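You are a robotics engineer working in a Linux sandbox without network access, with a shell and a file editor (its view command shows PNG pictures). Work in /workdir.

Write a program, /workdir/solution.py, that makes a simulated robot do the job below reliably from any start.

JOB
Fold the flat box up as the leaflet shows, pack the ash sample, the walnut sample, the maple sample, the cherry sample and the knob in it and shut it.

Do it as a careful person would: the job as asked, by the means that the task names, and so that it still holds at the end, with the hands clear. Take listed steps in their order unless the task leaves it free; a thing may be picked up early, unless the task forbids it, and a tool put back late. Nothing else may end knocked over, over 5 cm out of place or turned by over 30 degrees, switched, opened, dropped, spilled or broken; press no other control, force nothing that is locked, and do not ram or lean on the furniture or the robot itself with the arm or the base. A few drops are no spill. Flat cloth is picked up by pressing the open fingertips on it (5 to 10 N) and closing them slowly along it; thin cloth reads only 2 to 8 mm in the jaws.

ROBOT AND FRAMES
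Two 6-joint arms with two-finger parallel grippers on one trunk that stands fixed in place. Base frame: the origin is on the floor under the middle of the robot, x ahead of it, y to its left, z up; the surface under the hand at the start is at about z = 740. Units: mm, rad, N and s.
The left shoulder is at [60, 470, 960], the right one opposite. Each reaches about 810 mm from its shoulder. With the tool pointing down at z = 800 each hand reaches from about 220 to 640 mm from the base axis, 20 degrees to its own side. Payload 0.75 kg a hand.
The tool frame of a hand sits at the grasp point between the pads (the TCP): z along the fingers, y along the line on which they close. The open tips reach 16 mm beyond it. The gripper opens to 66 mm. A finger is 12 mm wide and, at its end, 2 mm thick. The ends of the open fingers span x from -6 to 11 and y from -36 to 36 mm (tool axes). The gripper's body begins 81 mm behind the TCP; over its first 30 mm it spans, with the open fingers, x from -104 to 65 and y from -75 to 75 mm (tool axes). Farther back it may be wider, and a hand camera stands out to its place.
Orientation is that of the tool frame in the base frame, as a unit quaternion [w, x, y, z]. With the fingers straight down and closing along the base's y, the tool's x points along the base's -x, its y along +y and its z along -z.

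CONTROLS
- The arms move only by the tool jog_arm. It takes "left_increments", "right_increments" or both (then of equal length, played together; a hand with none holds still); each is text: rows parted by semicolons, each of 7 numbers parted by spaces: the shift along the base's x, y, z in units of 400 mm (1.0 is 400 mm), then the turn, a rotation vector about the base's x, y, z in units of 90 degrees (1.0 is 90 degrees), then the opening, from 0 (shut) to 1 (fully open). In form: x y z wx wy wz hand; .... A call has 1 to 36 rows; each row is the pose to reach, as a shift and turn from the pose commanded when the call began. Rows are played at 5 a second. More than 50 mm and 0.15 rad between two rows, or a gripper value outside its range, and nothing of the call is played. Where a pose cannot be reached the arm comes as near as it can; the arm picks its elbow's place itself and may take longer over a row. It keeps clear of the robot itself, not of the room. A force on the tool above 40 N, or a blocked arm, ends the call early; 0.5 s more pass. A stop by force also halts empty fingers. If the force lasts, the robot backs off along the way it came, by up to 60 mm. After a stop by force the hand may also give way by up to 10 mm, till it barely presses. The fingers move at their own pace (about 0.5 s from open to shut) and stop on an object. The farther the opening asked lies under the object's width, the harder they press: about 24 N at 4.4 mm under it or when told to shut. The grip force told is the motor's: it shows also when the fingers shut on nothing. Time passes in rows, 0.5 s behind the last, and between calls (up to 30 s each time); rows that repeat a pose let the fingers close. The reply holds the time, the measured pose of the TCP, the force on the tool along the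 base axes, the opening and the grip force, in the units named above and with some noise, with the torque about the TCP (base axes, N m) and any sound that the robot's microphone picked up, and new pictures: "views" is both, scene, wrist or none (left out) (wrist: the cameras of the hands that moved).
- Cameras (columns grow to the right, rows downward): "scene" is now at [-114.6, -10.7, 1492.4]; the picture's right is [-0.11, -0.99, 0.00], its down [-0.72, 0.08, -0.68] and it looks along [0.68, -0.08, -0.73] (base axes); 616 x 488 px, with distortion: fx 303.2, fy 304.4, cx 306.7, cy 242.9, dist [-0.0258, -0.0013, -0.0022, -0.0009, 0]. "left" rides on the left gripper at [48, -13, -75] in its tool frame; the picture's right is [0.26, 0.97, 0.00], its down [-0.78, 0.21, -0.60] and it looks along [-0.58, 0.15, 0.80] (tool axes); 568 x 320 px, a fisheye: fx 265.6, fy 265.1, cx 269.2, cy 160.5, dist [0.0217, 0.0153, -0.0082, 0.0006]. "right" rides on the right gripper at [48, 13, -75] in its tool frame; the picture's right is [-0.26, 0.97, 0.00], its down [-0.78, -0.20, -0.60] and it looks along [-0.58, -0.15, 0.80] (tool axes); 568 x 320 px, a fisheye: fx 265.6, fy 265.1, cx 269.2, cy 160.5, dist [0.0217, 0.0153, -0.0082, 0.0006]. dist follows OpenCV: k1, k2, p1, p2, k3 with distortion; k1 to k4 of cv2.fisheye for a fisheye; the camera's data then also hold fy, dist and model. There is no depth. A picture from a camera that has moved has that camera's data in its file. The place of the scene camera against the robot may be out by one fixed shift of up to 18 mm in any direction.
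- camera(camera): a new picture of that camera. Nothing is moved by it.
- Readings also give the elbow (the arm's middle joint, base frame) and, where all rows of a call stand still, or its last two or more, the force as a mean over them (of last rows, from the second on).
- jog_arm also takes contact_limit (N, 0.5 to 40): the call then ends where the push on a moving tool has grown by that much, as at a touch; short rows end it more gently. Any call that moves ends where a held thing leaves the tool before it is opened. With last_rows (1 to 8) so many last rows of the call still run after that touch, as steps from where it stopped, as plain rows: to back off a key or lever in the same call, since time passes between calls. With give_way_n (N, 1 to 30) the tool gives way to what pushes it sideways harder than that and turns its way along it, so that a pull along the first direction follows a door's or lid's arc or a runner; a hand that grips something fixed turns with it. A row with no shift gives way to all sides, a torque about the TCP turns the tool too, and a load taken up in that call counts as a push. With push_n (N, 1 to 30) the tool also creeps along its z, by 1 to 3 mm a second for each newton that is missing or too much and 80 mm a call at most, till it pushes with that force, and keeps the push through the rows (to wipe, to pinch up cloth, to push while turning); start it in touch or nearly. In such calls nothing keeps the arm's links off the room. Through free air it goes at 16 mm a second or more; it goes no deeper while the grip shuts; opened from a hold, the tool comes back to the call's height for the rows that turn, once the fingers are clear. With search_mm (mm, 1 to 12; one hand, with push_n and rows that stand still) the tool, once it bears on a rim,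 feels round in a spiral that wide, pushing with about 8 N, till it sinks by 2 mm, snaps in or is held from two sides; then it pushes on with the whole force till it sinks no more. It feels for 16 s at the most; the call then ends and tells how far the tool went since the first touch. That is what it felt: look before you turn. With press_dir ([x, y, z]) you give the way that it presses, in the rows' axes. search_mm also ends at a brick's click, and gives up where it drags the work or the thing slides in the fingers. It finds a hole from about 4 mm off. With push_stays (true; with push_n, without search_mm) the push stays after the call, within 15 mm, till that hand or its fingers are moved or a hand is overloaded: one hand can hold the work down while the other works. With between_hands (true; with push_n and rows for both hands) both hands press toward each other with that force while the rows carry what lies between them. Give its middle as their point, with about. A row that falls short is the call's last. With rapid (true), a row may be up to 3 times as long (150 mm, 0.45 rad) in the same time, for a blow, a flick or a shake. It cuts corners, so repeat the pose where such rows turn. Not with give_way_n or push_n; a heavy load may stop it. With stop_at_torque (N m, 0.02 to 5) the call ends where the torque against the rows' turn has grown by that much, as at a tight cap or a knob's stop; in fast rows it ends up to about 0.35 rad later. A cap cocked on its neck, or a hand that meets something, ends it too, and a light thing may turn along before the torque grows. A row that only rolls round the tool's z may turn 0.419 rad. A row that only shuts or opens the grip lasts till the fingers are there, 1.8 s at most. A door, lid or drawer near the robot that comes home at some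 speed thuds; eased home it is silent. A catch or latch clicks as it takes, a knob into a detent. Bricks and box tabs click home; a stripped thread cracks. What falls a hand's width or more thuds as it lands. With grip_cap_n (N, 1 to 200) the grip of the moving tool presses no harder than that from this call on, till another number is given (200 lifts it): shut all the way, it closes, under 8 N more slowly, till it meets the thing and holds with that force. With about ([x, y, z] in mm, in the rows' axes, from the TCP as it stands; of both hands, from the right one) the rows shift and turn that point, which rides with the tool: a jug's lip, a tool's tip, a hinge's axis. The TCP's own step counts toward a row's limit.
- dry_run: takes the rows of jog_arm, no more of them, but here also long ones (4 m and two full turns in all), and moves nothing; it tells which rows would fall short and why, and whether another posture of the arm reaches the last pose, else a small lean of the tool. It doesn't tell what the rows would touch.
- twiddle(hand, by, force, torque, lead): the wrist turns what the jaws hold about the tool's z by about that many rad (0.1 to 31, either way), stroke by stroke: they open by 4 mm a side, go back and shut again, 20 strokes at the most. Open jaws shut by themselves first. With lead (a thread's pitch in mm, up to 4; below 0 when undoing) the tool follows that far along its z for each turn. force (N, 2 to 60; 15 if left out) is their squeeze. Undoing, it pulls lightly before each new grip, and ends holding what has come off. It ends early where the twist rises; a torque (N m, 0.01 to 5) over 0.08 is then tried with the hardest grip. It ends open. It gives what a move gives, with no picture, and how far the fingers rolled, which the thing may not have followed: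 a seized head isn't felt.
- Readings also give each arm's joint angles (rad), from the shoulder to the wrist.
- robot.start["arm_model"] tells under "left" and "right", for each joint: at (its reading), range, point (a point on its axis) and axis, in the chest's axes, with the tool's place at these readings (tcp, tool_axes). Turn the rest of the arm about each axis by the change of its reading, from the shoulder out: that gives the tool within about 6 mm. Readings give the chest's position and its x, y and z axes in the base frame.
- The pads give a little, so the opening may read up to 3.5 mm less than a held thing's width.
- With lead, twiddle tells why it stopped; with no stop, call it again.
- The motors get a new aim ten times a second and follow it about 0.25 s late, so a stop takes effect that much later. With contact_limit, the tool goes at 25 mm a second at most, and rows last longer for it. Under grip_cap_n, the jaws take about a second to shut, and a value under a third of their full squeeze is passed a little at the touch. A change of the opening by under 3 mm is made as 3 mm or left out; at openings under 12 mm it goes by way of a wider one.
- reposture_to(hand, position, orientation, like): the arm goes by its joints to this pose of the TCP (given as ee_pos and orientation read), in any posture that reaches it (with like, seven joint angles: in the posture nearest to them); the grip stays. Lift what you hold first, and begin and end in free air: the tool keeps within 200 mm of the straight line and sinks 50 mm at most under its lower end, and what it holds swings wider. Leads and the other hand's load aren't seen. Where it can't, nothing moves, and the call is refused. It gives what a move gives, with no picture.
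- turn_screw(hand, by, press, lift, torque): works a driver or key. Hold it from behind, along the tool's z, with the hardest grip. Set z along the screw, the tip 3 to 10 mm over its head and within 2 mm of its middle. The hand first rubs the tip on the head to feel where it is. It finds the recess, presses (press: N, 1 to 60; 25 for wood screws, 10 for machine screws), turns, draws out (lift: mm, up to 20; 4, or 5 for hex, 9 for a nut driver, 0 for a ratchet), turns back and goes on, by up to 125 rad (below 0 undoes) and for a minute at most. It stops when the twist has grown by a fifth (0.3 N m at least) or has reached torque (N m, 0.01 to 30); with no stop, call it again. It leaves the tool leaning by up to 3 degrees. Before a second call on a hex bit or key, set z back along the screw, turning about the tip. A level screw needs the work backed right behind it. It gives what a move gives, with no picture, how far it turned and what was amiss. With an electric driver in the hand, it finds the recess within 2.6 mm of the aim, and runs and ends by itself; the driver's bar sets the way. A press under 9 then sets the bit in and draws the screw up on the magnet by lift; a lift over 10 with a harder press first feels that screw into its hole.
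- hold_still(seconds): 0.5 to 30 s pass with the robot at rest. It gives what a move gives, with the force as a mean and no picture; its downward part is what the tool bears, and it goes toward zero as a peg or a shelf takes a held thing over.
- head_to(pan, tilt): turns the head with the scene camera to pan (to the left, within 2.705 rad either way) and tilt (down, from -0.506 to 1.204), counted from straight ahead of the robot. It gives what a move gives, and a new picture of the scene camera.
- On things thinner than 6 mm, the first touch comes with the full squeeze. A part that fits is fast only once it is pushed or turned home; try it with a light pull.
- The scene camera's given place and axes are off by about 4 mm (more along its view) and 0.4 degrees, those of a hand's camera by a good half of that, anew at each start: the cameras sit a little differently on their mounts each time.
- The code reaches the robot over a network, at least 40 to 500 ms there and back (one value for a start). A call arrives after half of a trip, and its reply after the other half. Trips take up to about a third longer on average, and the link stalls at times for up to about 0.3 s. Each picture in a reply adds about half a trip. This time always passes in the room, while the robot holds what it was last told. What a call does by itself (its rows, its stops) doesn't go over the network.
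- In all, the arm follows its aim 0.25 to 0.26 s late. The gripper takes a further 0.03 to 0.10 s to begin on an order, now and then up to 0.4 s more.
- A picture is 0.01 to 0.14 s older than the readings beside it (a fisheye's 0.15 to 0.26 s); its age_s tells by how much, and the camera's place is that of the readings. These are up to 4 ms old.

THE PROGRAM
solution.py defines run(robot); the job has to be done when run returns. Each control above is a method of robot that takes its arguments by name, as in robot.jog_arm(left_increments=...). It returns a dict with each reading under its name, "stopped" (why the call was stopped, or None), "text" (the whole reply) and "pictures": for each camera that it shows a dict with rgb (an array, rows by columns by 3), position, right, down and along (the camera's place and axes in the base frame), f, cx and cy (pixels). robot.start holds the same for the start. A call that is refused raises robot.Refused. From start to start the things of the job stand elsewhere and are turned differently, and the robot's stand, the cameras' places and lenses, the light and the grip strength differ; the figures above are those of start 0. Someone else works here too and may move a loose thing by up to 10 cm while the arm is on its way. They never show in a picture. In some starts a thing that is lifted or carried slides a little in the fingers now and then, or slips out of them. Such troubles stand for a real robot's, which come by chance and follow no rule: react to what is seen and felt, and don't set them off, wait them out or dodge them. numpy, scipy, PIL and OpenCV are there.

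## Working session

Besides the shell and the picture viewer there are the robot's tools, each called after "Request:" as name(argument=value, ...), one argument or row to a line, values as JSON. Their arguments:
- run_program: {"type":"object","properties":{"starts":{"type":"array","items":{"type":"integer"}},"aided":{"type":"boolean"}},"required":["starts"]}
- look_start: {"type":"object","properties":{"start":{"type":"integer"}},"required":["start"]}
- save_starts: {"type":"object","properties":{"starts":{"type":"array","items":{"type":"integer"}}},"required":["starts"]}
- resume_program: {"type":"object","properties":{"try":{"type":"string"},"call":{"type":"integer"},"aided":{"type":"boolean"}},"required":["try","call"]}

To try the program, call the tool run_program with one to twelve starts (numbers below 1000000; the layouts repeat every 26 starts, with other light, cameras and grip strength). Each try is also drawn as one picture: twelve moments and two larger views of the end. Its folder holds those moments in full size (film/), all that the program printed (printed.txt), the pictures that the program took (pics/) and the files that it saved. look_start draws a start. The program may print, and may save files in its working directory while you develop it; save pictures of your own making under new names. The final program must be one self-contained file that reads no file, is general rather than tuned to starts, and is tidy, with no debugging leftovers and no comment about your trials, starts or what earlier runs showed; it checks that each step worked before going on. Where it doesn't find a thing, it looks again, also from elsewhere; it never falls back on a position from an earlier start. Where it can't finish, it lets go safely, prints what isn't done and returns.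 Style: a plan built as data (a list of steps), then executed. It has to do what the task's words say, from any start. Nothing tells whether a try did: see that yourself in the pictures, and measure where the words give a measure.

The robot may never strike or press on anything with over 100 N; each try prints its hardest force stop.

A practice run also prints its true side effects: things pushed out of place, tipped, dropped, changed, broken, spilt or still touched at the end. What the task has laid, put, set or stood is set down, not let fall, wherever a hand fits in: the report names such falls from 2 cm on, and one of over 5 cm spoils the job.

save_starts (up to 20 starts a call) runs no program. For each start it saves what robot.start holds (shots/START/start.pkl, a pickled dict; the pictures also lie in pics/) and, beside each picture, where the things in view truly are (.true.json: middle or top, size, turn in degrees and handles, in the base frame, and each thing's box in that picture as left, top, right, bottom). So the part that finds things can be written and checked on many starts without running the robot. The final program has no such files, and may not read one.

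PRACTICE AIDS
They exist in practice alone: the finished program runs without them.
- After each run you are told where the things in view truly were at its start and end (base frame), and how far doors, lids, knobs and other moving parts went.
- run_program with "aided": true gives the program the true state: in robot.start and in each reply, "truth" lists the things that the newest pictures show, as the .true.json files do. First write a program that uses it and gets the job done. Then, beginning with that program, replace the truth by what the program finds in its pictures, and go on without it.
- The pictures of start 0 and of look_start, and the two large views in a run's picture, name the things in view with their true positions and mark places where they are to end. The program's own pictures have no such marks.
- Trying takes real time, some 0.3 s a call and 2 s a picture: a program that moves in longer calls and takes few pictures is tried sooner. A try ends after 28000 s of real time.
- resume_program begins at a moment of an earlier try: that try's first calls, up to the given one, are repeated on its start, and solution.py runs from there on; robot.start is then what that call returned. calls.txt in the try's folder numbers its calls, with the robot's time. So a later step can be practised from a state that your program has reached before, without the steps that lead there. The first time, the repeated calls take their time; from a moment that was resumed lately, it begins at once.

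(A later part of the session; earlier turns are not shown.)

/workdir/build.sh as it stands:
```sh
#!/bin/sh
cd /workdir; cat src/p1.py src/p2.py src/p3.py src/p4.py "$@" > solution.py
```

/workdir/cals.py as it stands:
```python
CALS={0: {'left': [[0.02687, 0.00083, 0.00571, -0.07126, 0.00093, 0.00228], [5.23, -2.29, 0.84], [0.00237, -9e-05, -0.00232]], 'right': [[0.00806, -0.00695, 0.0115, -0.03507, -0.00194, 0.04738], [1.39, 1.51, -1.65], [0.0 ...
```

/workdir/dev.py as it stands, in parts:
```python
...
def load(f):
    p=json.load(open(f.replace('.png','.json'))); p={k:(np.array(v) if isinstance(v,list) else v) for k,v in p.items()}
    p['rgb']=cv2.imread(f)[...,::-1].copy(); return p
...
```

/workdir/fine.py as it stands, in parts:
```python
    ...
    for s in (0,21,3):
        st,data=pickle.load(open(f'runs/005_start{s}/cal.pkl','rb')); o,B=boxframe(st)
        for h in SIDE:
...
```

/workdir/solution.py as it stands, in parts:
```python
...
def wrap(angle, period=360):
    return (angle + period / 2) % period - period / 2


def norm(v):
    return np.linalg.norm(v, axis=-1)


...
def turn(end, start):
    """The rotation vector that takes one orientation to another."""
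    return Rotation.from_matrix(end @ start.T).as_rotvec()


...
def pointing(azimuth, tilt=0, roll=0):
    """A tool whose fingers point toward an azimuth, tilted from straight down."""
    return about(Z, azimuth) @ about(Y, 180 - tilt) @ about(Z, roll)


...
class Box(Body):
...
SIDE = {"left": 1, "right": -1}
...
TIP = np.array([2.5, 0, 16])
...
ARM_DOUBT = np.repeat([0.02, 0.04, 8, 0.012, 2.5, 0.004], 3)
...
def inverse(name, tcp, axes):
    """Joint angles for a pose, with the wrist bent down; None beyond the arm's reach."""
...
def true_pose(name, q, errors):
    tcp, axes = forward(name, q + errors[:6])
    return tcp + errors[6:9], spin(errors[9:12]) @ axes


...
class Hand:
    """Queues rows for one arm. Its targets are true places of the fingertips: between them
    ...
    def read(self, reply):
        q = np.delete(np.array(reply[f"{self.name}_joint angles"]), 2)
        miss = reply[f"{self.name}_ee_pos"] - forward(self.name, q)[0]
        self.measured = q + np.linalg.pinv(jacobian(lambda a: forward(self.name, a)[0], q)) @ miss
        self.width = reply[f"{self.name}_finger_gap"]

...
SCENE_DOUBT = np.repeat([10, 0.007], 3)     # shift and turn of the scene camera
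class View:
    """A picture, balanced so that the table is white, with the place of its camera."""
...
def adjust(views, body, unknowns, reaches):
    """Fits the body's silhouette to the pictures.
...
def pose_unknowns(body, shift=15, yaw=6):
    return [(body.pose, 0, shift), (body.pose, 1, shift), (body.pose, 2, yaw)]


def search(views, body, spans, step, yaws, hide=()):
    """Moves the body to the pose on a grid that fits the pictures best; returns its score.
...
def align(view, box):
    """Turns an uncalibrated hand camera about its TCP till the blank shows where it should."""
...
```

View /workdir/pics/m.png

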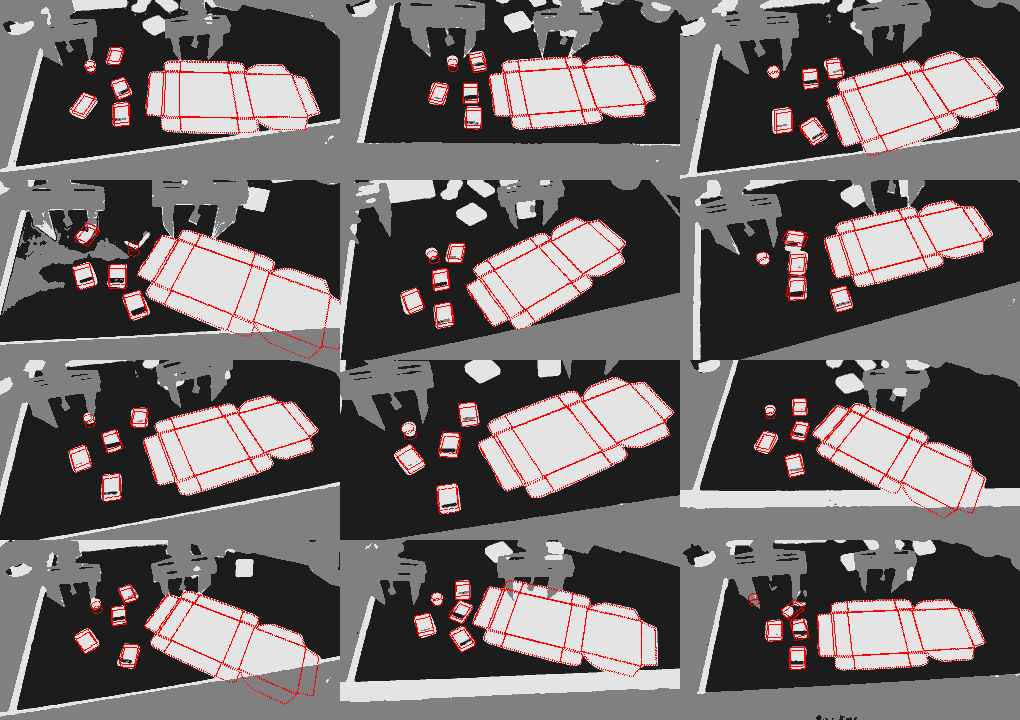

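View /workdir/start0/pics/000_scene.png

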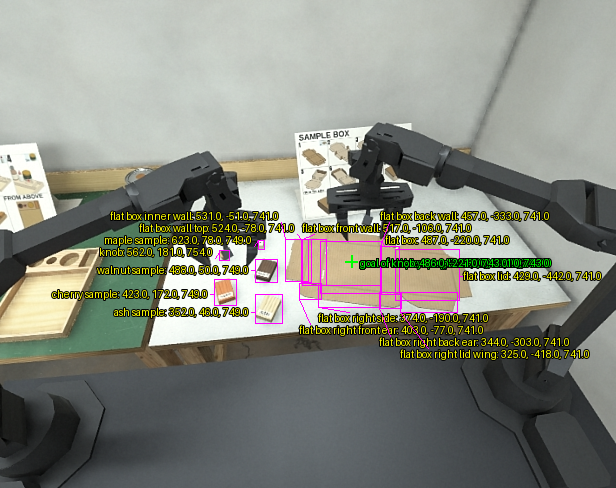

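```bash
cd /workdir && python3 -c "
import pickle,numpy as np
st,data=pickle.load(open('runs/005_start0/cal.pkl','rb'))
print(len(data)); h,last,r,cmd,q=data[0]
print(last.keys()); print(r.keys()); print({k:(v if k!='rgb' else v.shape) for k,v in r['pictures'][h].items()})
print(st['truth'][:8]); print(last['text'])
"; cat errm2.py | head -60; cat lib2.py | head -120
```

```text
50
dict_keys(['stopped', 'text', 'time', 'left_ee_pos', 'left_orientation', 'left_contact_force', 'left_mean force', 'left_ft_torque', 'left_finger_gap', 'left_finger_force', 'left_joint angles', 'left_elbow', 'right_ee_pos', 'right_orientation', 'right_contact_force', 'right_mean force', 'right_ft_torque', 'right_finger_gap', 'right_finger_force', 'right_joint angles', 'right_elbow', "right joints allow a turn about the tool's z of", 'chest position', 'chest axes', 'head pan, tilt', 'truth', 'pictures'])
dict_keys(['stopped', 'text', 'taken', 'truth', 'pictures'])
{'position': array([ 352.8, -157.2,  932.7]), 'right': array([ 0.632 ,  0.7664, -0.1144]), 'down': array([ 0.6783, -0.4758,  0.5599]), 'along': array([ 0.3747, -0.4314, -0.8206]), 'f': 265.6, 'cx': 269.2, 'cy': 160.5, 'fy': 265.1, 'dist': array([ 0.0217,  0.0153, -0.0082,  0.0006]), 'model': 'fisheye', 'age_s': 0.222, 'rgb': (320, 568, 3)}
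[{'name': 'flat box', 'centre': [487.0, -220.0, 741.0], 'size': [183.0, 183.0, 3.0], 'yaw': 165.0, 'tilt': 0, 'foot_top_z': [740.0, 743.0]}, {'name': 'ash sample', 'centre': [352.0, 46.0, 749.0], 'size': [48.0, 70.0, 18.0], 'yaw': -116.0, 'tilt': 0, 'foot_top_z': [740.0, 758.0]}, {'name': 'flat box inside', 'top': [486.0, -221.0, 743.0], 'size': [156.0, 146.0], 'yaw': 165.0}, {'name': 'walnut sample', 'centre': [488.0, 50.0, 749.0], 'size': [48.0, 70.0, 18.0], 'yaw': -113.0, 'tilt': 0, 'foot_top_z': [740.0, 758.0]}, {'name': 'maple sample', 'centre': [623.0, 78.0, 749.0], 'size': [48.0, 70.0, 18.0], 'yaw': -93.0, 'tilt': 0, 'foot_top_z': [740.0, 758.0]}, {'name': 'cherry sample', 'centre': [423.0, 172.0, 749.0], 'size': [48.0, 70.0, 18.0], 'yaw': -74.0, 'tilt': 0, 'foot_top_z': [740.0, 758.0]}, {'name': 'knob', 'centre': [562.0, 181.0, 754.0], 'size': [34.0, 34.0, 27.0], 'yaw': -76.0, 'tilt': 0, 'foot_top_z': [740.0, 767.0]}, {'name': 'flat box right side', 'centre': [374.0, -190.0, 741.0], 'moves': 'turns', 'axis': [0.25, 0.97, 0.0], 'pivot': [398.0, -197.0, 741.0], 'now': 0.0, 'shut_open': [90.0, 0.0]}]
time: 5.1
left_ee_pos: [329.8, 328.0, 1051.4]
left_orientation: [-0.006, -0.001, 1.0, -0.003]
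left_contact_force: [3.3, -2.3, 1.7]
left_mean force: [2.76, -2.16, 1.37]
left_ft_torque: [0.02, 0.01, 0.06]
left_finger_gap: 66.0
left_finger_force: 0.2
left_joint angles: [0.478, -0.173, 0.0, 1.794, 0.01, 1.531, 0.478]
left_elbow: [66.0, 467.0, 1266.0]
right_ee_pos: [382.6, -192.9, 857.0]
right_orientation: [-0.044, 0.214, 0.975, -0.042]
right_contact_force: [1.2, 0.0, 1.1]
right_mean force: [0.78, 0.52, 1.18]
right_ft_torque: [-0.04, 0.02, 0.05]
right_finger_gap: 66.0
right_finger_force: 0.1
right_joint angles: [0.7, 0.464, 0.0, 1.616, 0.023, 1.182, 1.122]
right_elbow: [202.9, -348.9, 1201.9]
right joints allow a turn about the tool's z of: [1.92, -4.189]
chest position: [-0.1, -0.2, 960.0]
chest axes: [[1.0, 0.0, 0.0], [0.0, 1.0, 0.0], [0.0, 0.0, 1.0]]
head pan, tilt: [-0.115, 0.817]
from errm import *
def F2(a,kind):
    h=a['h']; q=qof(a['r0'],h); J=jac(h,q); p,R=fk(h,q); F=[J*.04,np.block([[R*.004,np.zeros((3,3))],[np.zeros((3,3)),R*2.5]])]
    Z=np.array([0,0,1.]); F.append(np.array([np.r_[Z,np.cross(Z,p-a['o'])]*.005,[0,0,0,.3,0,0],[0,0,0,0,.3,0]]).T)
    if 't' in kind: F.append(np.vstack([np.zeros((3,3)),np.eye(3)*8]))
    if 'r' in kind: F.append(np.vstack([np.eye(3)*.03,np.zeros((3,3))]))
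    if 'T' in kind: F.append(np.vstack([np.zeros((3,3)),R*8]))
    if 'g' in kind: F.append(J*grav(h,q)*[0,.003,.005,.02,.02,.02])
    if 'p' in kind: F.append(np.vstack([np.zeros((3,1)),(J[3:]@a['dq'])[:,None]]))
    return np.hstack(F)
out={}
for kind in ('','t','r','tr','T','tT','g','tg','tTg'):
    line=kind
    for s in (0,21,3):
        for h in SIDE:
            A=[a for a in obs if a['s']==s and a['h']==h]; Ws=[]
            for a in A:
                C=np.linalg.inv(a['J'].T@a['J'])*.5**2+np.diag([.002]*3+[.4]*3)**2; Ws.append(np.linalg.cholesky(np.linalg.inv(C)).T)
            F=[F2(a,kind) for a in A]; n=F[0].shape[1]
            M=np.vstack([w@f for w,f in zip(Ws,F)]+[np.eye(n)]); y=np.concatenate([w@a['x'] for w,a in zip(Ws,A)]+[np.zeros(n)])
            c=np.linalg.lstsq(M,y,rcond=None)[0]; E=np.array([a['x']-f@c for a,f in zip(A,F)])
            line+=' | %.2f %.1f %4.0f'%(np.median(np.linalg.norm(E[:,:3],axis=1))*57.3,np.median(np.linalg.norm(E[:,3:],axis=1)),((M@c-y)**2).sum())
            if kind in('t','tT'): print('   ',s,h,c[:6]*2.29,c[6:9]*.23,c[9:12]*2.5,c[12]*.29,c[15:]*8)
            if kind=='tT': out[s,h]=(c[:6]*.04,c[15:18]*8,c[9:12]*2.5+c[18:21]*8,c[6:9]*.004,c[12]*.005)
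    print(line)
pickle.dump(out,open('calib.pkl','wb'))
BAND=np.array([5.5,11,7.5,3,2,4.5])/1000; KP=np.array([65,265,227,15,72,10.])
TIP=np.array([2.5,0,16.]); Z=np.array([0,0,1.]); rad=np.radians
def turn(R1,R0): return Rot.from_matrix(R1@R0.T).as_rotvec()
def spin(w): return Rot.from_rotvec(w).as_matrix()
class Hand:
    def __init__(s,h,start,cal):
        s.h=h; s.dq,s.t,s.w=[np.array(c,float) for c in cal]; s.W=spin(s.w)
        s.q=qof(start,h); s.cmd=(np.array(start[h+'_ee_pos'],float),q2R(start[h+'_orientation'])); s.gap=start[h+'_finger_gap']
        s.bias=np.array([0,-17,-9,0,-3,0])/1000; s.f=np.zeros(3); s.d=np.zeros(6); s.rows=[]; s.load=np.zeros(6); s.read(start)
    def read(s,r):
        q=qof(r,s.h); p=np.array(r[s.h+'_ee_pos']); J=np.array([(fk(s.h,q+e)[0]-fk(s.h,q)[0])*1e4 for e in np.eye(6)*1e-4]).T
        s.m=q+np.linalg.pinv(J)@(p-fk(s.h,q)[0]); s.F=np.array(r.get(s.h+'_mean force',r[s.h+'_contact_force'])); s.width=r[s.h+'_finger_gap']; s.squeeze=r[s.h+'_finger_force']
    def pose(s,q,pt=TIP):
        p,R=fk(s.h,q+s.dq); R=s.W@R; return p+s.t+R@pt,R
    def aim(s,finger=0): return s.pose(s.q,TIP+[0,finger*s.gap/2,0])
    def now(s,finger=0): return s.pose(s.m,TIP+[0,finger*s.width/2,0])
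    def felt(s,finger=0):
        pt=TIP+[0,finger*s.gap/2,0]; p=s.pose(s.q,pt)[0]; J=np.array([(s.pose(s.q+e,pt)[0]-p)*1e4 for e in np.eye(6)*1e-4])
        return s.f+np.linalg.solve(J.T@(J/KP[:,None])/1000,p-s.pose(s.m,pt)[0])
    def solve(s,p,R,pt=TIP,near=None):
        c=[ik(s.h,np.asarray(p,float)-R@pt-s.t,s.W.T@R,f) for f in (False,True)]
        if c[0] is None: raise ValueError(f'{s.h} cannot reach {p}')
        q=(c[0] if near is None else min(c,key=lambda a:np.abs(a-near).sum()))-s.dq
        if (q<LO).any() or (q>HI).any(): raise ValueError(f'{s.h} joint limit {p} {q}')
        return q
    def add(s,q,gap,f,pt=TIP):
        s.d=np.clip(s.d+(q-s.q)/.002,-1,1); s.q,s.gap,s.f=q,gap,f; p=s.pose(q,pt)[0]
        s.load=np.array([(s.pose(q+e,pt)[0]-p)*10 for e in np.eye(6)*1e-4])@f/KP if f.any() else np.zeros(6)
        s.rows.append((*fk(s.h,q+s.bias+BAND*s.d+s.load),gap,q))
    def line(s,p=None,R=None,gap=None,force=None,finger=0,step=8,n=1):
        p0,R0=s.aim(finger); g0,f0=s.gap,s.f
        p=p0 if p is None else np.asarray(p,float); w=np.zeros(3) if R is None else turn(R,R0); gap=g0 if gap is None else gap; f=f0 if force is None else np.array(force,float)
        n=max(n,int(np.ceil(max(np.linalg.norm(p-p0),np.linalg.norm(w)*100)/step)),int(np.ceil(np.linalg.norm(w)/.12)))
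        for t in np.arange(1,n+1)/n:
            g=g0+(gap-g0)*t; pt=TIP+[0,finger*g/2,0]; s.add(s.solve(p0+(p-p0)*t,spin(w*t)@R0,pt,s.q),g,f0+(f-f0)*t,pt)
        return s
    def by(s,d,finger=0,**kw): return s.line(s.aim(finger)[0]+d,finger=finger,**kw)
    def swing(s,p,R,gap=None,finger=0):
        gap=s.gap if gap is None else gap; q0=s.q; q=s.solve(p,R,TIP+[0,finger*gap/2,0]); n=1
        while True:
            P=[fk(s.h,q0+(q-q0)*k/n) for k in range(n+1)]
            if np.abs(q-q0).max()/n<.2 and all(np.linalg.norm(a[0]-c[0])<40 and np.linalg.norm(turn(a[1],c[1]))<.125 for a,c in zip(P,P[1:])): break
            n+=1
        for k in range(1,n+1): s.add(q0+(q-q0)*k/n,gap,np.zeros(3))
        return s
class Rig:
    def __init__(s,robot,cal):
        s.r=robot; s.last=robot.start; s.hands={h:Hand(h,robot.start,cal[h]) for h in SIDE}; s.left,s.right=s.hands['left'],s.hands['right']; s.calls=0
    def play(s,hold=1,learn=False,**kw):
        H=[a for a in s.hands.values() if a.rows]; n=max(len(a.rows) for a in H); moved=list(H)
        at=lambda a,k:a.rows[min(k,len(a.rows)-1)] if a.rows else (*a.cmd,a.gap,a.q)
        c=min(clearance(s.left,s.right,at(s.left,k)[3],at(s.right,k)[3],at(s.left,k)[2],at(s.right,k)[2]) for k in {*range(0,n,2),n-1})
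        if c<12: print('   !! clearance',round(c))
        if c<2: raise RuntimeError('clearance')
        todo=[{a.h:at(a,k)[:3] for a in s.hands.values()} for k in range(n+hold)]
        for a in H: a.rows=[]
        while todo:
            rows=[]; prev={a.h:(*a.cmd,0) for a in s.hands.values()}
            for r in todo:
                m=int(max(max(np.linalg.norm(r[h][0]-prev[h][0])/48,np.linalg.norm(turn(r[h][1],prev[h][1]))/.145) for h in r))+1
                rows+=[{h:(prev[h][0]+(r[h][0]-prev[h][0])*j/m,spin(turn(r[h][1],prev[h][1])*j/m)@prev[h][1],r[h][2]) for h in r} for j in range(1,m+1)]; prev=r
            part,todo=rows[:36],rows[36:]; k=dict(kw)
            if todo: k.pop('views',None)
            for a in H:
                p0,R0=a.cmd; a.cmd=part[-1][a.h][:2]
                k[a.h+'_increments']='; '.join(' '.join('%.5f'%v for v in [*((p-p0)/400),*(turn(R,R0)/(np.pi/2)),np.clip(g/66,0,1)]) for p,R,g in (r[a.h] for r in part))
            s.last=s.r.jog_arm(**k)
            for a in s.hands.values(): a.read(s.last)
            for l in s.last['text'].split('\n'):
                if any(w in l for w in('sound','hear','short','click','reach')): print('   >>',l)
            why=s.last['stopped']
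            if why:
                print('STOPPED',why[:70]); H=list(s.hands.values())
                for a in H: a.cmd=fk(a.h,a.m+(np.minimum(a.bias+BAND,0)*[0,1,1,0,0,0] if a.f[2]>-8 else 0))
                if 'held thing' not in why: raise RuntimeError(why)
                todo=[part[max(0,min(len(part),int(why.split('row ')[1].split()[0]))-2)]]*2+part[int(why.split('row ')[1].split()[0])-1:]+todo
        H=moved
        if learn:
            for a in H: a.bias+=(a.q-a.m)*[.8,.8,.8,.4,.6,.4]
        return s.last
    def home(s):
        for h,a in s.hands.items():
            q=ik(h,np.array([330,330.*SIDE[h],1050]),tool(0,0)); p,R=fk(h,q)
            s.last=s.r.reposture_to(hand=h,position=[float(v) for v in p],orientation=R2q(R),like=[float(v) for v in np.insert(q,2,0)])
            a.cmd=(p,R); a.q=q-a.bias
        for a in s.hands.values(): a.read(s.last)
```

```bash
cd /workdir && ./build.sh && cat > tv2.py <<'EOF'
from solution import *
import pickle,json,glob,time,sys
from cals import CALS
np.set_printoptions(precision=2,suppress=True,linewidth=200)
def cmp(hand,s,datas):
    c=CALS[s][hand.name]; e=np.r_[c[0],c[1],c[2],np.zeros(6)]
    d=[];a=[]
    for q in datas:
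        p0,R0=true_pose(hand.name,q,e); p1,R1=true_pose(hand.name,q,hand.errors); d.append(p1+R1@TIP-p0-R0@TIP); a.append(norm(turn(R1,R0))*57.3)
    d=np.array(d); return f'mean {d.mean(0)} sd {d.std(0)} ang {np.mean(a):.2f}'
N=int(sys.argv[1])
for s in (0,21,3):
    st,data=pickle.load(open(f'runs/005_start{s}/cal.pkl','rb'))
    hands={h:Hand(h,st) for h in SIDE}; scene=np.zeros(6); box=Box()
    v=View(st['pictures']['scene'],errors=scene)
    search([v],box,[(280,600),(-420,60)],14,np.arange(-60,61,6)); adjust([v],box,pose_unknowns(box,30,10),(16,8,4,3))
    t=[t for t in st['truth'] if t['name']=='flat box'][0]; tp=np.array([*t['centre'][:2],wrap(t['yaw']+180)]); print(s,'scene err',box.pose-tp)
    views=[]; t0=time.time()
    for h in ('right','left'):
        for hh,last,r,cmd,q in [d for d in data if d[0]==h][:N]:
            hands[h].read(last); w=View(r['pictures'][h],hands[h]); align(w,box); 
            w.slack_doubt=np.repeat([10,.05],3)
            a=adjust([w],box,[],(24,12,6,3)); print('  ',h,a[0],a[1],w.slack*[1,1,1,57,57,57]) if len(sys.argv)>2 else 0
            views.append(w)
    print('single',time.time()-t0)
    pickle.dump((views,v,box,hands,scene),open(f'pics/v{s}.pkl','wb'))
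EOF
python3 tv2.py 12 v
```

```text
0 scene err [-8.39 -0.65  0.08]
   right [185] [24] [ 0.29  7.3   2.31  1.91  1.34 -0.99]
   right [136] [13] [ 2.2   3.    4.38  1.61  0.2  -1.35]
   right [124] [0] [-5.56  4.3   9.42  0.79  0.55 -0.38]
   right [67] [5] [ 3.94  2.08  6.26  0.67  0.15 -0.75]
   right [83] [5] [-1.67  8.67  4.72  0.87  2.09 -0.36]
   right [113] [8] [-12.4    1.49   4.5   -0.97   0.8   -0.53]
   right [128] [25] [-7.97 -4.47  5.51 -0.84  1.35 -0.42]
   right [149] [4] [-14.31   2.95   3.04  -1.71   1.6   -1.15]
   right [75] [0] [-4.41  8.31  5.31 -0.14  1.63 -0.19]
   right [106] [5] [-14.67   6.41   3.15  -1.31   1.99  -0.64]
   right [134] [10] [ 3.05 -6.6  -1.94  0.93  1.59 -0.78]
   right [158] [31] [ 1.2   8.05  4.2   1.33  1.18 -0.3 ]
   left [132] [18] [-5.47 15.02  1.48  1.85 -0.13 -4.2 ]
   left [117] [12] [-15.28  10.85   4.1    1.     1.79  -4.48]
   left [186] [17] [ 9.43 -6.12  5.49  0.59 -1.34 -4.53]
   left [164] [1] [-13.58  15.59   1.83   2.14   1.58  -3.93]
   left [200] [14] [ 7.3  -9.67  0.34 -0.61  0.47 -4.77]
   left [196] [0] [ 3.55 14.5   3.83  2.16 -0.46 -4.27]
   left [129] [1] [-1.53 15.56 11.88  0.97  2.41 -4.21]
   left [151] [9] [ 0.73 17.07  7.77  0.1   0.68 -5.01]
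   left [91] [16] [-20.01   6.08   3.57   0.65   2.74  -3.94]
   left [203] [2] [ 5.69  7.86  7.59  2.4   0.57 -4.29]
   left [143] [3] [ 0.38 13.92  6.31  0.9   0.06 -4.89]
   left [150] [0] [12.61 -3.03 -1.06 -1.33  0.05 -4.31]
single 8.800793409347534
21 scene err [-7.78  4.87 -0.37]
   right [116] [28] [-13.07  -5.24   2.26   2.42   3.58  -4.64]
   right [80] [10] [  1.07 -11.29   4.83  -0.82   1.01  -6.03]
   right [152] [4] [-11.31  -4.31  12.4   -1.64   5.01  -3.05]
   right [154] [8] [-0.33 -7.52  5.71 -2.9   3.96 -2.93]
   right [143] [5] [ 0.19  5.11 12.64 -1.64 -0.73 -4.97]
   right [183] [23] [ 6.28 -0.83 11.27 -3.38  1.89 -4.15]
   right [140] [6] [ 1.51  8.12 10.4  -0.73 -0.17 -5.68]
   right [263] [23] [-6.13  9.87  8.96  0.61 -0.72 -5.56]
   right [146] [8] [ 0.82  7.04 10.41 -1.02  0.2  -5.82]
   right [110] [44] [ 7.13 -1.11  6.19 -3.38  3.13 -3.34]
   right [197] [33] [-2.59  5.62 14.02 -1.79 -0.3  -5.16]
   right [84] [10] [-4.85  4.43  9.52  2.23  0.78 -5.78]
   left [121] [23] [-12.64   7.27   5.65   0.63   1.23  -2.92]
   left [262] [7] [ 4.09  4.69  8.76 -0.01  1.38 -2.8 ]
   left [130] [16] [-8.14  7.27  4.72  0.73  0.84 -2.39]
   left [137] [4] [-7.51 -0.24  7.33  0.11  0.95 -2.51]
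   left [109] [28] [-12.83  -1.45   2.6    0.81   1.48  -2.47]
   left [80] [8] [-13.15   1.21   3.87   0.88   1.96  -2.29]
   left [116] [2] [-9.24  7.66  6.4   0.6   1.24 -2.84]
   left [109] [28] [-8.47  1.21  6.44  0.89  1.28 -2.07]
   left [57] [17] [-6.09 -7.35 -4.03  0.25  1.46 -1.96]
   left [197] [13] [-4.26  7.73  9.85  0.79  1.37 -2.73]
   left [231] [29] [ 3.45 -1.12  8.09  0.34  1.26 -2.88]
   left [36] [91] [14.32 -8.78 18.71 -1.62 -8.23  0.8 ]
single 8.292377948760986
3 scene err [5.37 7.36 0.11]
   right [132] [4] [ 3.49  1.31  7.41 -2.21  0.6   1.97]
   right [139] [3] [ 1.08  1.59  8.89 -2.15 -1.85  0.49]
   right [118] [14] [-0.17  0.74  6.29 -1.97 -2.13  0.29]
   right [88] [4] [-2.78 -1.59  3.39  0.33 -3.11 -0.53]
   right [112] [8] [ 2.76  0.91  7.62 -2.43 -0.71  0.48]
   right [139] [4] [ 4.67  1.3   8.13 -2.45 -1.19  1.36]
   right [248] [22] [-3.8  -0.21  5.49 -0.57 -2.83 -0.5 ]
   right [127] [2] [-0.34 -1.19 -1.83  2.3  -2.65 -0.31]
   right [106] [2] [ 1.9  -6.9  -3.89  2.87 -0.26  0.73]
   right [124] [6] [ 7.63 -5.   -2.15  1.85  1.32  2.12]
   right [72] [7] [-3.79 -4.32 -1.64  2.37 -1.24 -0.31]
   right [136] [11] [ 3.47 -5.82 -3.11  2.83  0.44  1.58]
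   left [87] [23] [ 3.8  -6.9  -3.73  0.8   1.14 -1.75]
   left [113] [36] [ 8.3  -2.84 -3.24  0.63  1.66 -1.71]
   left [147] [31] [ 1.04 -9.04 -3.18  0.46  1.17 -1.9 ]
   left [116] [31] [-1.6  -9.44 -3.87  0.41  0.93 -2.09]
   left [166] [3] [-7.27  0.43  5.01 -0.38  1.02 -1.9 ]
   left [88] [17] [ 0.09 -9.55 -1.26  0.14  1.07 -1.98]
   left [206] [7] [-2.96  6.22  6.08 -0.4   1.35 -1.63]
   left [181] [15] [-8.76  5.05 -0.46 -0.46  0.92 -2.28]
   left [196] [12] [-9.08 -4.44  3.04 -0.24  1.04 -1.91]
   left [94] [3] [-8.02 -4.37 -3.65  0.15  0.73 -2.29]
   left [160] [19] [-2.75  7.24  4.2  -0.53  1.38 -1.61]
   left [196] [16] [ 4.68  5.69  3.95 -0.22  1.77 -1.63]
single 8.613125801086426
```

```bash
cd /workdir && cat > tv3.py <<'EOF'
from solution import *
import pickle,json,glob,time,sys
from cals import CALS
np.set_printoptions(precision=2,suppress=True,linewidth=200)
def cmp(hand,s,datas):
    c=CALS[s][hand.name]; e=np.r_[c[0],c[1],c[2],np.zeros(6)]
    d=[];a=[]
    for q in datas:
        p0,R0=true_pose(hand.name,q,e); p1,R1=true_pose(hand.name,q,hand.errors); d.append(p1+R1@TIP-p0-R0@TIP); a.append(norm(turn(R1,R0))*57.3)
    d=np.array(d); return f'mean {d.mean(0)} sd {d.std(0)} ang {np.mean(a):.2f}'
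for s in (0,21,3):
  for N in (6,9,12):
    views,v,box,hands,scene=pickle.load(open(f'pics/v{s}.pkl','rb')); views=views[:N]+views[12:12+N]
    st,data=pickle.load(open(f'runs/005_start{s}/cal.pkl','rb'))
    t=[t for t in st['truth'] if t['name']=='flat box'][0]; tp=np.array([*t['centre'][:2],wrap(t['yaw']+180)])
    for w in views: w.slack_doubt=np.repeat([0.8,.003],3)
    unk=pose_unknowns(box,30,5)+[(scene,k,d) for k,d in enumerate(SCENE_DOUBT)]+[(h.errors,k,d) for h in hands.values() for k,d in enumerate(ARM_DOUBT)]
    t0=time.time(); a=adjust(views+[v],box,unk,(6,8,4,3))
    print(s,N,'%.1fs'%(time.time()-t0),'box err',box.pose-tp,'scene',scene*[1,1,1,57,57,57], a[0].sum(),a[1].sum(),'slack',np.std([w.slack for w in views],0)*[1,1,1,57,57,57])
    for h in hands.values():
        qs=[inverse(h.name,np.array([x,y*SIDE[h.name],760.]),pointing(az*SIDE[h.name],t)) for x in(330,480) for y in (50,200) for az,t in((0,0),(-90,35),(-45,15))]
        print('    ',h.name,cmp(h,s,qs),h.errors[12:]*[1,1,1,57,57,57])
EOF
python3 tv3.py
```

```text
0 6 1.2s box err [-2.13 -0.    0.17] scene [ 0.88 -0.14 -3.41 -0.04 -0.39  0.12] 1988 123 slack [0.15 0.15 0.27 0.03 0.01 0.03]
     left mean [-4.18  1.09 -0.06] sd [0.06 0.37 0.21] ang 0.31 [ 1.04 -1.67  0.85 -0.12 -0.05  0.01]
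     right mean [-1.9   0.32  0.56] sd [0.41 0.1  0.15] ang 0.33 [ 0.09  3.95 -1.17 -0.08 -0.07  0.  ]
0 9 1.5s box err [-2.19  0.18  0.16] scene [ 0.98  0.1  -3.36 -0.04 -0.39  0.11] 2711 185 slack [0.18 0.11 0.32 0.03 0.03 0.03]
     left mean [-4.22  1.24 -0.34] sd [0.06 0.37 0.15] ang 0.28 [ 1.29 -1.71  0.51 -0.15 -0.03  0.01]
     right mean [-2.07  0.12  1.18] sd [0.34 0.11 0.14] ang 0.29 [ 0.42  4.46 -0.6  -0.02 -0.06 -0.  ]
0 12 2.6s box err [-2.14  0.38  0.16] scene [ 1.03  0.27 -3.39 -0.04 -0.39  0.11] 3594 244 slack [0.19 0.14 0.4  0.03 0.03 0.04]
     left mean [-4.28  1.22 -0.51] sd [0.24 0.24 0.34] ang 0.34 [ 1.43 -1.56  0.36 -0.16 -0.03  0.01]
     right mean [-2.32  0.26  0.73] sd [0.23 0.11 0.13] ang 0.25 [-0.05  4.52 -0.91  0.   -0.02 -0.  ]
21 6 1.1s box err [ 1.95  4.34 -0.31] scene [ 2.47 -4.25 -2.4   0.18 -0.51  0.15] 1957 159 slack [0.23 0.27 0.43 0.04 0.03 0.03]
     left mean [ 3.65  5.61 -0.74] sd [0.34 0.38 0.16] ang 0.36 [ 2.66  0.06 -1.46 -0.2  -0.2   0.02]
     right mean [2.44 4.5  0.58] sd [0.41 0.25 0.08] ang 0.27 [ 2.36  0.09 -3.83 -0.05 -0.03  0.03]
21 9 1.6s box err [ 1.53  4.69 -0.3 ] scene [ 2.   -3.94 -2.41  0.18 -0.51  0.15] 2793 236 slack [0.23 0.23 0.38 0.04 0.04 0.02]
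     left mean [ 3.18  5.78 -0.2 ] sd [0.28 0.55 0.19] ang 0.30 [ 2.62  0.34 -1.06 -0.2  -0.22  0.02]
     right mean [1.77 4.74 0.81] sd [0.35 0.23 0.16] ang 0.29 [ 2.43  0.1  -3.71 -0.07 -0.06  0.03]
21 12 2.1s box err [ 1.5   4.7  -0.31] scene [ 2.04 -3.93 -2.37  0.18 -0.5   0.15] 3709 389 slack [0.27 0.22 0.38 0.03 0.04 0.03]
     left mean [ 3.14  5.39 -0.58] sd [0.35 0.55 0.22] ang 0.34 [ 2.61  0.41 -1.45 -0.18 -0.26  0.01]
     right mean [1.64 4.83 0.52] sd [0.32 0.23 0.11] ang 0.31 [ 2.49  0.14 -4.   -0.03 -0.1   0.03]
3 6 0.9s box err [4.03 5.42 0.1 ] scene [ 0.81 -4.32 -3.89  0.13  0.1   0.06] 1706 184 slack [0.11 0.13 0.23 0.03 0.04 0.03]
     left mean [ 3.24  5.6  -0.55] sd [0.39 0.48 0.29] ang 0.16 [-1.43 -0.92  0.39 -0.07  0.01  0.03]
     right mean [3.09 5.4  0.97] sd [0.56 0.18 0.19] ang 0.26 [-0.72 -1.77 -1.29  0.12 -0.17 -0.01]
3 9 2.4s box err [3.47 5.19 0.09] scene [ 0.32 -4.42 -3.91  0.13  0.1   0.05] 2762 249 slack [0.22 0.2  0.36 0.04 0.03 0.04]
     left mean [ 2.69  5.93 -0.6 ] sd [0.38 0.37 0.14] ang 0.16 [-1.12 -0.97  0.31 -0.09  0.01  0.03]
     right mean [2.21 5.19 1.3 ] sd [0.49 0.49 0.19] ang 0.18 [-0.85 -1.68 -1.09  0.12 -0.22 -0.01]
3 12 2.2s box err [3.35 5.19 0.1 ] scene [ 0.15 -4.49 -3.93  0.13  0.1   0.06] 3543 312 slack [0.21 0.18 0.36 0.04 0.03 0.04]
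     left mean [ 2.42  5.8  -0.71] sd [0.37 0.27 0.11] ang 0.17 [-1.11 -0.92  0.15 -0.08 -0.01  0.03]
     right mean [2.56 5.07 1.06] sd [0.44 0.43 0.14] ang 0.17 [-0.51 -1.82 -1.27  0.15 -0.26 -0.01]
```

```bash
cd /workdir && sed -n '/^def run/,$p' runs/039_start21/solution.py; cat runs/039_start21/printed.txt | cut -c1-200; grep -h "45,20" runs/0*/solution.py | sort | uniq -c | cut -c1-220; cat mkr.py; head -5 runs/043_start21/calls.txt | cut -c1-200; cat runs/043_start21/printed.txt | cut -c1-220
```

```text
def run(robot):
    x=X(robot,21,STATE); g=x.g; r=g.right; l=g.left; U,V=x.B[:,0],x.B[:,1]; x.touch=('fw','top','in')
    R=lean(V,U,0,3,1)
    l.line(x.W(0,89,70),R,gap=35); g.play(learn=True); l.line(x.W(0,89,22)); g.play(learn=True); l.line(x.W(0,89,16),step=3); g.play(learn=True); x.rep('in',l)
    l.line(gap=0,n=2); g.play(5,grip_cap_n=12); x.rep(f'pinch',l)
    for f in (5,10,15,20,25):
        l.line(l.now()[0],force=[0,0,-f],n=2); g.play(2); x.rep(f'press {f}',l); print(tr(g.last))
        if l.now()[0][2]<747: break
    l.line(l.now()[0],force=[0,0,0],n=2)
    l.line(gap=35,n=3); g.play(2,grip_cap_n=200); x.rep('open',l); l.by(Z*70,step=15); g.play(); x.rep('up',l); x.save('s8')

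import base64
STATE=pickle.loads(base64.b64decode(b'gASVOgkAAAAAAAB9lCiMBGxlZnSUfZQojAFolIwEbGVmdJSMAmRxlIwWbnVtcHkuX2NvcmUubXVsdGlhcnJheZSMDF9yZWNvbnN0cnVjdJSTlIwFbnVtcHmUjAduZGFycmF5lJOUSwCFlEMBYpSHlFKUKEsBSwaFlGgJjAVkdHlwZZSTlIwCZjiUiYiHlFKUKEsDjAE8lE5OTkr/////Sv////9LAHSUYolDMPXzpiIVxla/a0jcY+lDR7/uPVxy3CldPxFTIoleRpG/Cks8oGzKZb/5FADjGTSkv5R0lGKMAXSUaAhoC0sAhZRoDYeUUpQoSwFLA4WUaBWJQxhmZmZmZmYSwB+F61G4HhHA4XoUrkfh2j+UdJRijAF3lGgIaAtLAIWUaA2HlFKUKEsBSwOFlGgViUMYVvFG5pE/WD97FK5H4XpkP0uwOJz51Sw/lHSUYowBV5RoCGgLSwCFlGgNh5RSlChLAUsDSwOGlGgViUNIzY1JZfn/7z8SHJ6R45csv5q7msg2e2Q/olDoTQoULT+/8Qan/f/vP5OmVl9oPli/4kiD+od6ZL/tkRTutkBYP/OJTCb3/+8/lHSUYowBcZRoCGgLSwCFlGgNh5RSlChLAUsGhZRoEowCZjiUiYiHlFKUKEsDaBZOTk5K/////0r/////SwB0lGKJQzALVVvq4MXnP/kLGt4M+eM/GfzmEP3h9j8Q7j/qQ1WvP4wvN1IC0/A/9AdIpIHt5z+UdJRijANjbWSUaAhoC0sAhZRoDYeUUpQoSwFLA4WUaDaJQxiTOtLOz7N6QIr+3psgrl5AlhNcZomEikCUdJRiaAhoC0sAhZRoDYeUUpQoSwFLA0sDhpRoNolDSOMIdlbE9u+/G5TEcMTnpL+NRcSscsiYPzfn2SV/76W/NPixn5nX7z/AaZxZ+ea2v4PCDeKZ65S/JbGTy1Ekt7+mnEMtvtzvv5R0lGKGlIwDZ2FwlGgGjAZzY2FsYXKUk5RoNkMIAAAAAACAQUCUhpRSlIwEYmlhc5RoCGgLSwCFlGgNh5RSlChLAUsGhZRoFYlDMGDGU/1wszU/1PaK3AAGkL/Shi/oHcqIv19GdW7lfkq/bzZfXEMTZD+cqlfrJyZSP5R0lGKMAWaUaAhoC0sAhZRoDYeUUpQoSwFLA4WUaBKMAmY4lImIh5RSlChLA2gWTk5OSv////9K/////0sAdJRiiUMYAAAAAAAAAAAAAAAAAAAAAAAAAAAAAAAAlHSUYowBZJRoCGgLSwCFlGgNh5RSlChLAUsGhZRoFYlDMBj8/////++/AAAAAAAA8L8AAAAAAADwvwAAAAAAAPC/AAAAAAAA8D8AAAAAAADwP5R0lGKMBHJvd3OUXZSMBGxvYWSUaAhoC0sAhZRoDYeUUpQoSwFLBoWUaDaJQzAAAAAAAAAAAAAAAAAAAAAAAAAAAAAAAAAAAAAAAAAAAAAAAAAAAAAAAAAAAAAAAACUdJRijAFtlGgIaAtLAIWUaA2HlFKUKEsBSwaFlGg2iUMwWEZ0B3jE5z8W7KSt4jPkP3VZX7/P4PY/atNdRCP/rj9rrvPZ4ODwPyuHFtnO9+c/lHSUYowBRpRoCGgLSwCFlGgNh5RSlChLAUsDhZRoNolDGJqZmZmZmck/mpmZmZmZ2b+amZmZmZnxv5R0lGKMBXdpZHRolEdAQZmZmZmZmowHc3F1ZWV6ZZRHP7mZmZmZmZp1jAVyaWdodJR9lChoA4wFcmlnaHSUaAVoCGgLSwCFlGgNh5RSlChLAUsGhZRoFYlDMDdUjPM3oYC/4uR+h6JAf79IUPwYc9dSvzVj0XR2Mqg/J2a9GMqJlr+yEYjX9QumP5R0lGJoGmgIaAtLAIWUaA2HlFKUKEsBSwOFlGgViUMYMzMzMzMzD8AK16NwPQoawPYoXI/C9QjAlHSUYmghaAhoC0sAhZRoDYeUUpQoSwFLA4WUaBWJQxjo3sMlx52CP/c7FAX6RH4/H7qgvmVOd7+UdJRiaChoCGgLSwCFlGgNh5RSlChLAUsDSwOGlGgViUNITuicyaT/7z9ZCT2HcnF3P3lrQgSkKX4/afXDmgIrd7+CQjtph//vP6MUSnyqqIK/mROr3d9ffr8N66LUnpKCP8ySYhhw/+8/lHSUYmgvaAhoC0sAhZRoDYeUUpQoSwFLBoWUaFyJQzDLOoW7aMnoP1c7szB3pes/pLhVmOXf9j9cPpMoLnvuP+zI5c7c0+I/wnnNpUcW+D+UdJRiaDpoCGgLSwCFlGgNh5RSlChLAUsDhZRoFYlDGBf4yPVH93hA4GibTArLOMDA6Nk5FY2GQJR0lGJoCGgLSwCFlGgN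h5RSlChLAUsDSwOGlGhciUNIEoriP0oywr+9XRFqZKTvP8zpb2OWEqe/ay+/FLGX6j88K63lQ23CP+5ADA6GMeE/8gPXk3I14T+SzaIkCe+jP3LBnSQ38+q/lHSUYoaUaEhoSmg2QwgAAAAAAAAAAJSGlFKUaE5oCGgLSwCFlGgNh5RSlChLAUsGhZRoFYlDMJ55xIdyNU0/zALf/YM7lr8gX+AYpRM0P4jVvHiWqWY/x4oZZ90CY78Gs7EQInNDP5R0lGJoVWgIaAtLAIWUaA2HlFKUKEsBSwOFlGgSjAJmOJSJiIeUUpQoSwNoFk5OTkr/////Sv////9LAHSUYolDGAAAAAAAAAAAAAAAAAAAAAAAAAAAAAA0wJR0lGJoYGgIaAtLAIWUaA2HlFKUKEsBSwaFlGgViUMwAAAAAAAA8L8AAAAAAADwPwAAAAAAAPC/HKj/////7z9scf/////vvxAt/////++/lHSUYmhnXZRoaWgIaAtLAIWUaA2HlFKUKEsBSwaFlGhciUMw7MROTGVl/b4OqQl4es+mPzNROOMRS50/VVXsI1mAub9VVRWRT4E9vwAAAACQkYU+lHSUYmhwaAhoC0sAhZRoDYeUUpQoSwFLBoWUaDaJQzASOIkS597oP//+TKWBjus/0k0OnkHD9j8U+Zz8mEDsP+yEN71o8uI/f2q8dJMY+D+UdJRiaHdoCGgLSwCFlGgNh5RSlChLAUsDhZRoNolDGAAAAAAAAPC/mpmZmZmZ2T/NzMzMzEw4QJR0lGJofkcAAAAAAAAAAGh/R0A4zMzMzMzNdXUu'))
in l[-0.3 89.5 16.3] F[1. 0. 1.] g35.2/0.1 box [413, 36, 741] 179  fw=90 in=108 top=70 Ffe=90 Nfe=90 Fbe=91 Nbe=93 Fs=90
pinch l[-3.4 87.7 13.1] F[-0. -0.  2.] g8.8/13.4 box [413, 36, 741] 179  
press 5 l[-3.4 87.6 13. ] F[ 2.  0. 11.] g8.8/13.4 box [413, 36, 741] 179  top=71
{'box': ([413.0, 36.0, 741.0], 179.0, 0), 'inner wall': 108.7, 'front wall': 90.3, 'wall top': 71.4, 'left front ear': 89.8, 'right front ear': 89.8, 'back wall': 0.0, 'left back ear': 90.9, 'right ba
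press 10 l[-3.5 87.7 12.5] F[ 2. -1. 13.] g8.8/13.5 box [413, 36, 741] 179  in=104 top=76
{'box': ([413.0, 36.0, 741.0], 179.0, 0), 'inner wall': 104.1, 'front wall': 90.3, 'wall top': 76.3, 'left front ear': 89.8, 'right front ear': 89.8, 'back wall': 0.0, 'left back ear': 90.9, 'right ba
   >> heard: click, click
press 15 l[-3.5 87.7 12.1] F[ 2. -1. 16.] g8.8/13.0 box [413, 36, 741] 179  in=101 top=80
{'box': ([413.0, 36.0, 741.0], 179.0, 0), 'inner wall': 100.9, 'front wall': 90.3, 'wall top': 79.6, 'left front ear': 89.8, 'right front ear': 89.8, 'back wall': 0.0, 'left back ear': 90.9, 'right ba
press 20 l[-3.4 87.6 10.2] F[ 2. -1. 19.] g8.8/13.6 box [413, 36, 741] 179  
{'box': ([413.0, 36.0, 741.0], 179.0, 0), 'inner wall': 100.9, 'front wall': 90.3, 'wall top': 79.6, 'left front ear': 89.8, 'right front ear': 89.8, 'back wall': 0.0, 'left back ear': 90.9, 'right ba
press 25 l[-4.6 87.6  3.5] F[ 2. -1. 20.] g8.8/13.2 box [413, 36, 741] 179  
{'box': ([413.0, 36.0, 741.0], 179.0, 0), 'front wall': 90.3, 'inner wall': 100.8, 'wall top': 79.6, 'right front ear': 89.8, 'left front ear': 89.8, 'back wall': 0.0, 'left back ear': 90.9, 'right ba
open l[-4.2 93.8  4.3] F[-1.  4. 12.] g33.2/0.0 box [413, 36, 741] 179  
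up l[-6.7 89.3 69.9] F[-1.  1. -3.] g34.6/0.0 box [413, 36, 741] 179  
SAVED s8 t 534.1
      1     F=-F; a.line(P(45,20,35,20)+Z*60,finger=F,step=20,gap=66); a.line(P(45,20,35,20),finger=F,step=15); g.play(learn=True)
     13     a.line(P(45,20,35,20)+Z*60,R,finger=F,step=20,gap=66); a.line(P(45,20,35,20),finger=F,step=15); g.play(learn=True)
      1     hold(g,l,x.W(45,20,3),lean(U,V,38,0,1)); bring(x,l,(435,-55)); U,V=x.B[:,0],x.B[:,1]; x.save('s2')
import sys,pickle,glob,re,base64
# mkr.py run state files... : builds solution.py that starts from a saved state
run=glob.glob(f'runs/{sys.argv[1]}_*')[0]; st=open(f'{run}/{sys.argv[2]}.pkl','rb').read()
src=''.join(open(f).read() for f in ['lib0.py','lib2.py','clr.py','boxm.py','cals.py','x.py','fold.py']+sys.argv[3:])
open('solution.py','w').write(src+f'\nimport base64\nSTATE=pickle.loads(base64.b64decode({base64.b64encode(st)!r}))\n')
t=[l.split()[3] for l in open(run+'/printed.txt') if l.startswith('SAVED '+sys.argv[2])][-1]
print(run,[l.strip() for l in open(run+'/calls.txt') if l.split()[1]==t])
1 2.2 s reposture_to
2 3.9 s reposture_to
3 4.1 s camera
4 4.5 s camera
5 7.3 s jog_arm
under r[  -0.1 -282.8   67.2] F[-2. -1.  1.] g49.8/0.0 box [422, 127, 741] 179  top=88 fw=90 in=91 flap=73 Fw=89 Nw=88 Fs=90 Ns=90
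raised 48 r[   1.7 -232.   144.1] F[-0.  1. -2.] g49.8/0.1 box [422, 127, 741] 179  
{'bw': 32.4, 'lid': 0.6, 'flap': 72.7}
raised 75 r[   0.5 -151.1  196.2] F[-3. -3.  0.] g49.8/0.0 box [422, 127, 741] 179  lid=4
{'bw': 32.4, 'lid': 4.3, 'flap': 72.7}
raised 99 r[  1.5 -64.5 204.4] F[-4. -5.  1.] g49.8/0.1 box [422, 127, 741] 179  lid=12
{'bw': 90.5, 'lid': 11.6, 'flap': 72.7}
lam 36 r[  2.3 -35.6 134.4] F[-4. -6.  1.] g49.8/0.0 l[-1.9 92.6 53.2] F[-1.  1.  8.] g60.4/0.1 box [422, 127, 742] 179  lid=35 bw=90 Fbe=91 Nbe=92
     {'bw': 90.5, 'lid': 35.5, 'flap': 72.7, 'Nw': 88.3, 'Fw': 89.1, 'Nbe': 92.5, 'Fbe': 90.8}
lam 55 r[  1.7  -8.6 113.7] F[-4. -7.  0.] g49.8/0.0 l[-1.9 92.6 53.2] F[1. 0. 9.] g60.4/0.4 box [422, 127, 741] 179  lid=55
     {'bw': 90.5, 'lid': 54.8, 'flap': 72.7, 'Nw': 88.3, 'Fw': 89.1, 'Nbe': 92.5, 'Fbe': 90.8}
lam 71 r[ 0.7  6.6 89. ] F[-5. -7.  2.] g49.8/0.2 l[ -3.  107.9  78.8] F[ 2. -1. -3.] g60.2/0.0 box [422, 127, 741] 179  lid=71
     {'bw': 90.5, 'lid': 71.2, 'flap': 72.7, 'Nw': 88.3, 'Fw': 89.1, 'Nbe': 92.5, 'Fbe': 90.8}
SAVED s15 t 952.3
flap in r[-1.2 14.5 88. ] F[-5. -7.  2.] g49.8/0.1 l[ 0.3 78.1 85.1] F[-3.  3.  2.] g60.2/0.1 box [422, 120, 741] 179  flap=89 lid=78 bw=86 Nbe=89
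     {'bw': 86.0, 'lid': 78.1, 'flap': 89.3, 'Nw': 88.3, 'Fw': 89.1, 'Nbe': 89.4, 'Fbe': 89.4}
lowered r[-1.9 19.  84.1] F[ -6. -12.  11.] g50.0/0.1 l[ 2.1 84.1 60.8] F[-3.  6.  2.] g60.2/0.0 box [422, 117, 741] 179  flap=97 lid=75 bw=90
     {'bw': 90.5, 'lid': 75.4, 'flap': 97.0, 'Nw': 88.2, 'Fw': 88.9, 'Nbe': 90.1, 'Fbe': 90.1}
left off r[-2.3 17.9 72.7] F[-1. -1.  2.] g49.8/0.5 l[ -1.  110.2  73.9] F[ 5. -0. -3.] g60.2/0.0 box [422, 117, 741] 179  lid=83 flap=94
     {'bw': 89.3, 'lid': 82.8, 'flap': 94.3, 'Nw': 88.2, 'Fw': 88.9, 'Nbe': 90.1, 'Fbe': 90.1}
down r[-3.3 15.3 53.3] F[-3. -4.  6.] g49.8/0.1 l[ -1.1 110.3  73.9] F[ 3. -1. -3.] g60.2/0.1 box [422, 117, 741] 179  lid=93 flap=88
     {'bw': 89.6, 'lid': 92.6, 'flap': 87.5, 'Nw': 88.2, 'Fw': 88.9, 'Nbe': 90.1, 'Fbe': 90.1}
pressed r[-3.3 15.3 53.3] F[-3. -4.  6.] g49.8/0.1 l[-2.7 71.3 54.5] F[ 2. -3. 11.] g60.0/0.1 box [422, 117, 741] 179  
     {'bw': 89.6, 'lid': 92.6, 'flap': 87.5, 'Nw': 88.2, 'Fw': 88.9, 'Nbe': 90.1, 'Fbe': 90.1}
right off r[ -1.7 -17.2  88.1] F[ 5.  7. -2.] g49.8/0.1 l[-2.9 71.3 54.5] F[ 2. -2. 13.] g60.0/0.0 box [422, 117, 741] 179  flap=85 lid=94 bw=88
     {'bw': 87.6, 'lid': 94.5, 'flap': 85.3, 'Nw': 88.1, 'Fw': 88.9, 'Nbe': 89.5, 'Fbe': 89.5}
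left off r[  0.8 -20.8  88.1] F[ 5.  6. -1.] g49.8/0.1 l[  1.8  66.7 107.2] F[ 1. -0. -2.] g60.2/0.0 box [419, 121, 741] 179  
     {'bw': 87.6, 'lid': 94.4, 'flap': 85.4, 'Nw': 88.1, 'Fw': 88.9, 'Nbe': 89.5, 'Fbe': 89.5}
end r[ -82.3 -455.1  162. ] F[ 2.  2. -0.] g66.0/0.0 l[-95.2 205.5 162.7] F[ 3. -1. -1.] g66.0/0.0 box [419, 121, 741] 179  
     {'bw': 87.6, 'lid': 94.4, 'flap': 85.4, 'Nw': 88.1, 'Fw': 88.9, 'Nbe': 89.5, 'Fbe': 89.5}
```

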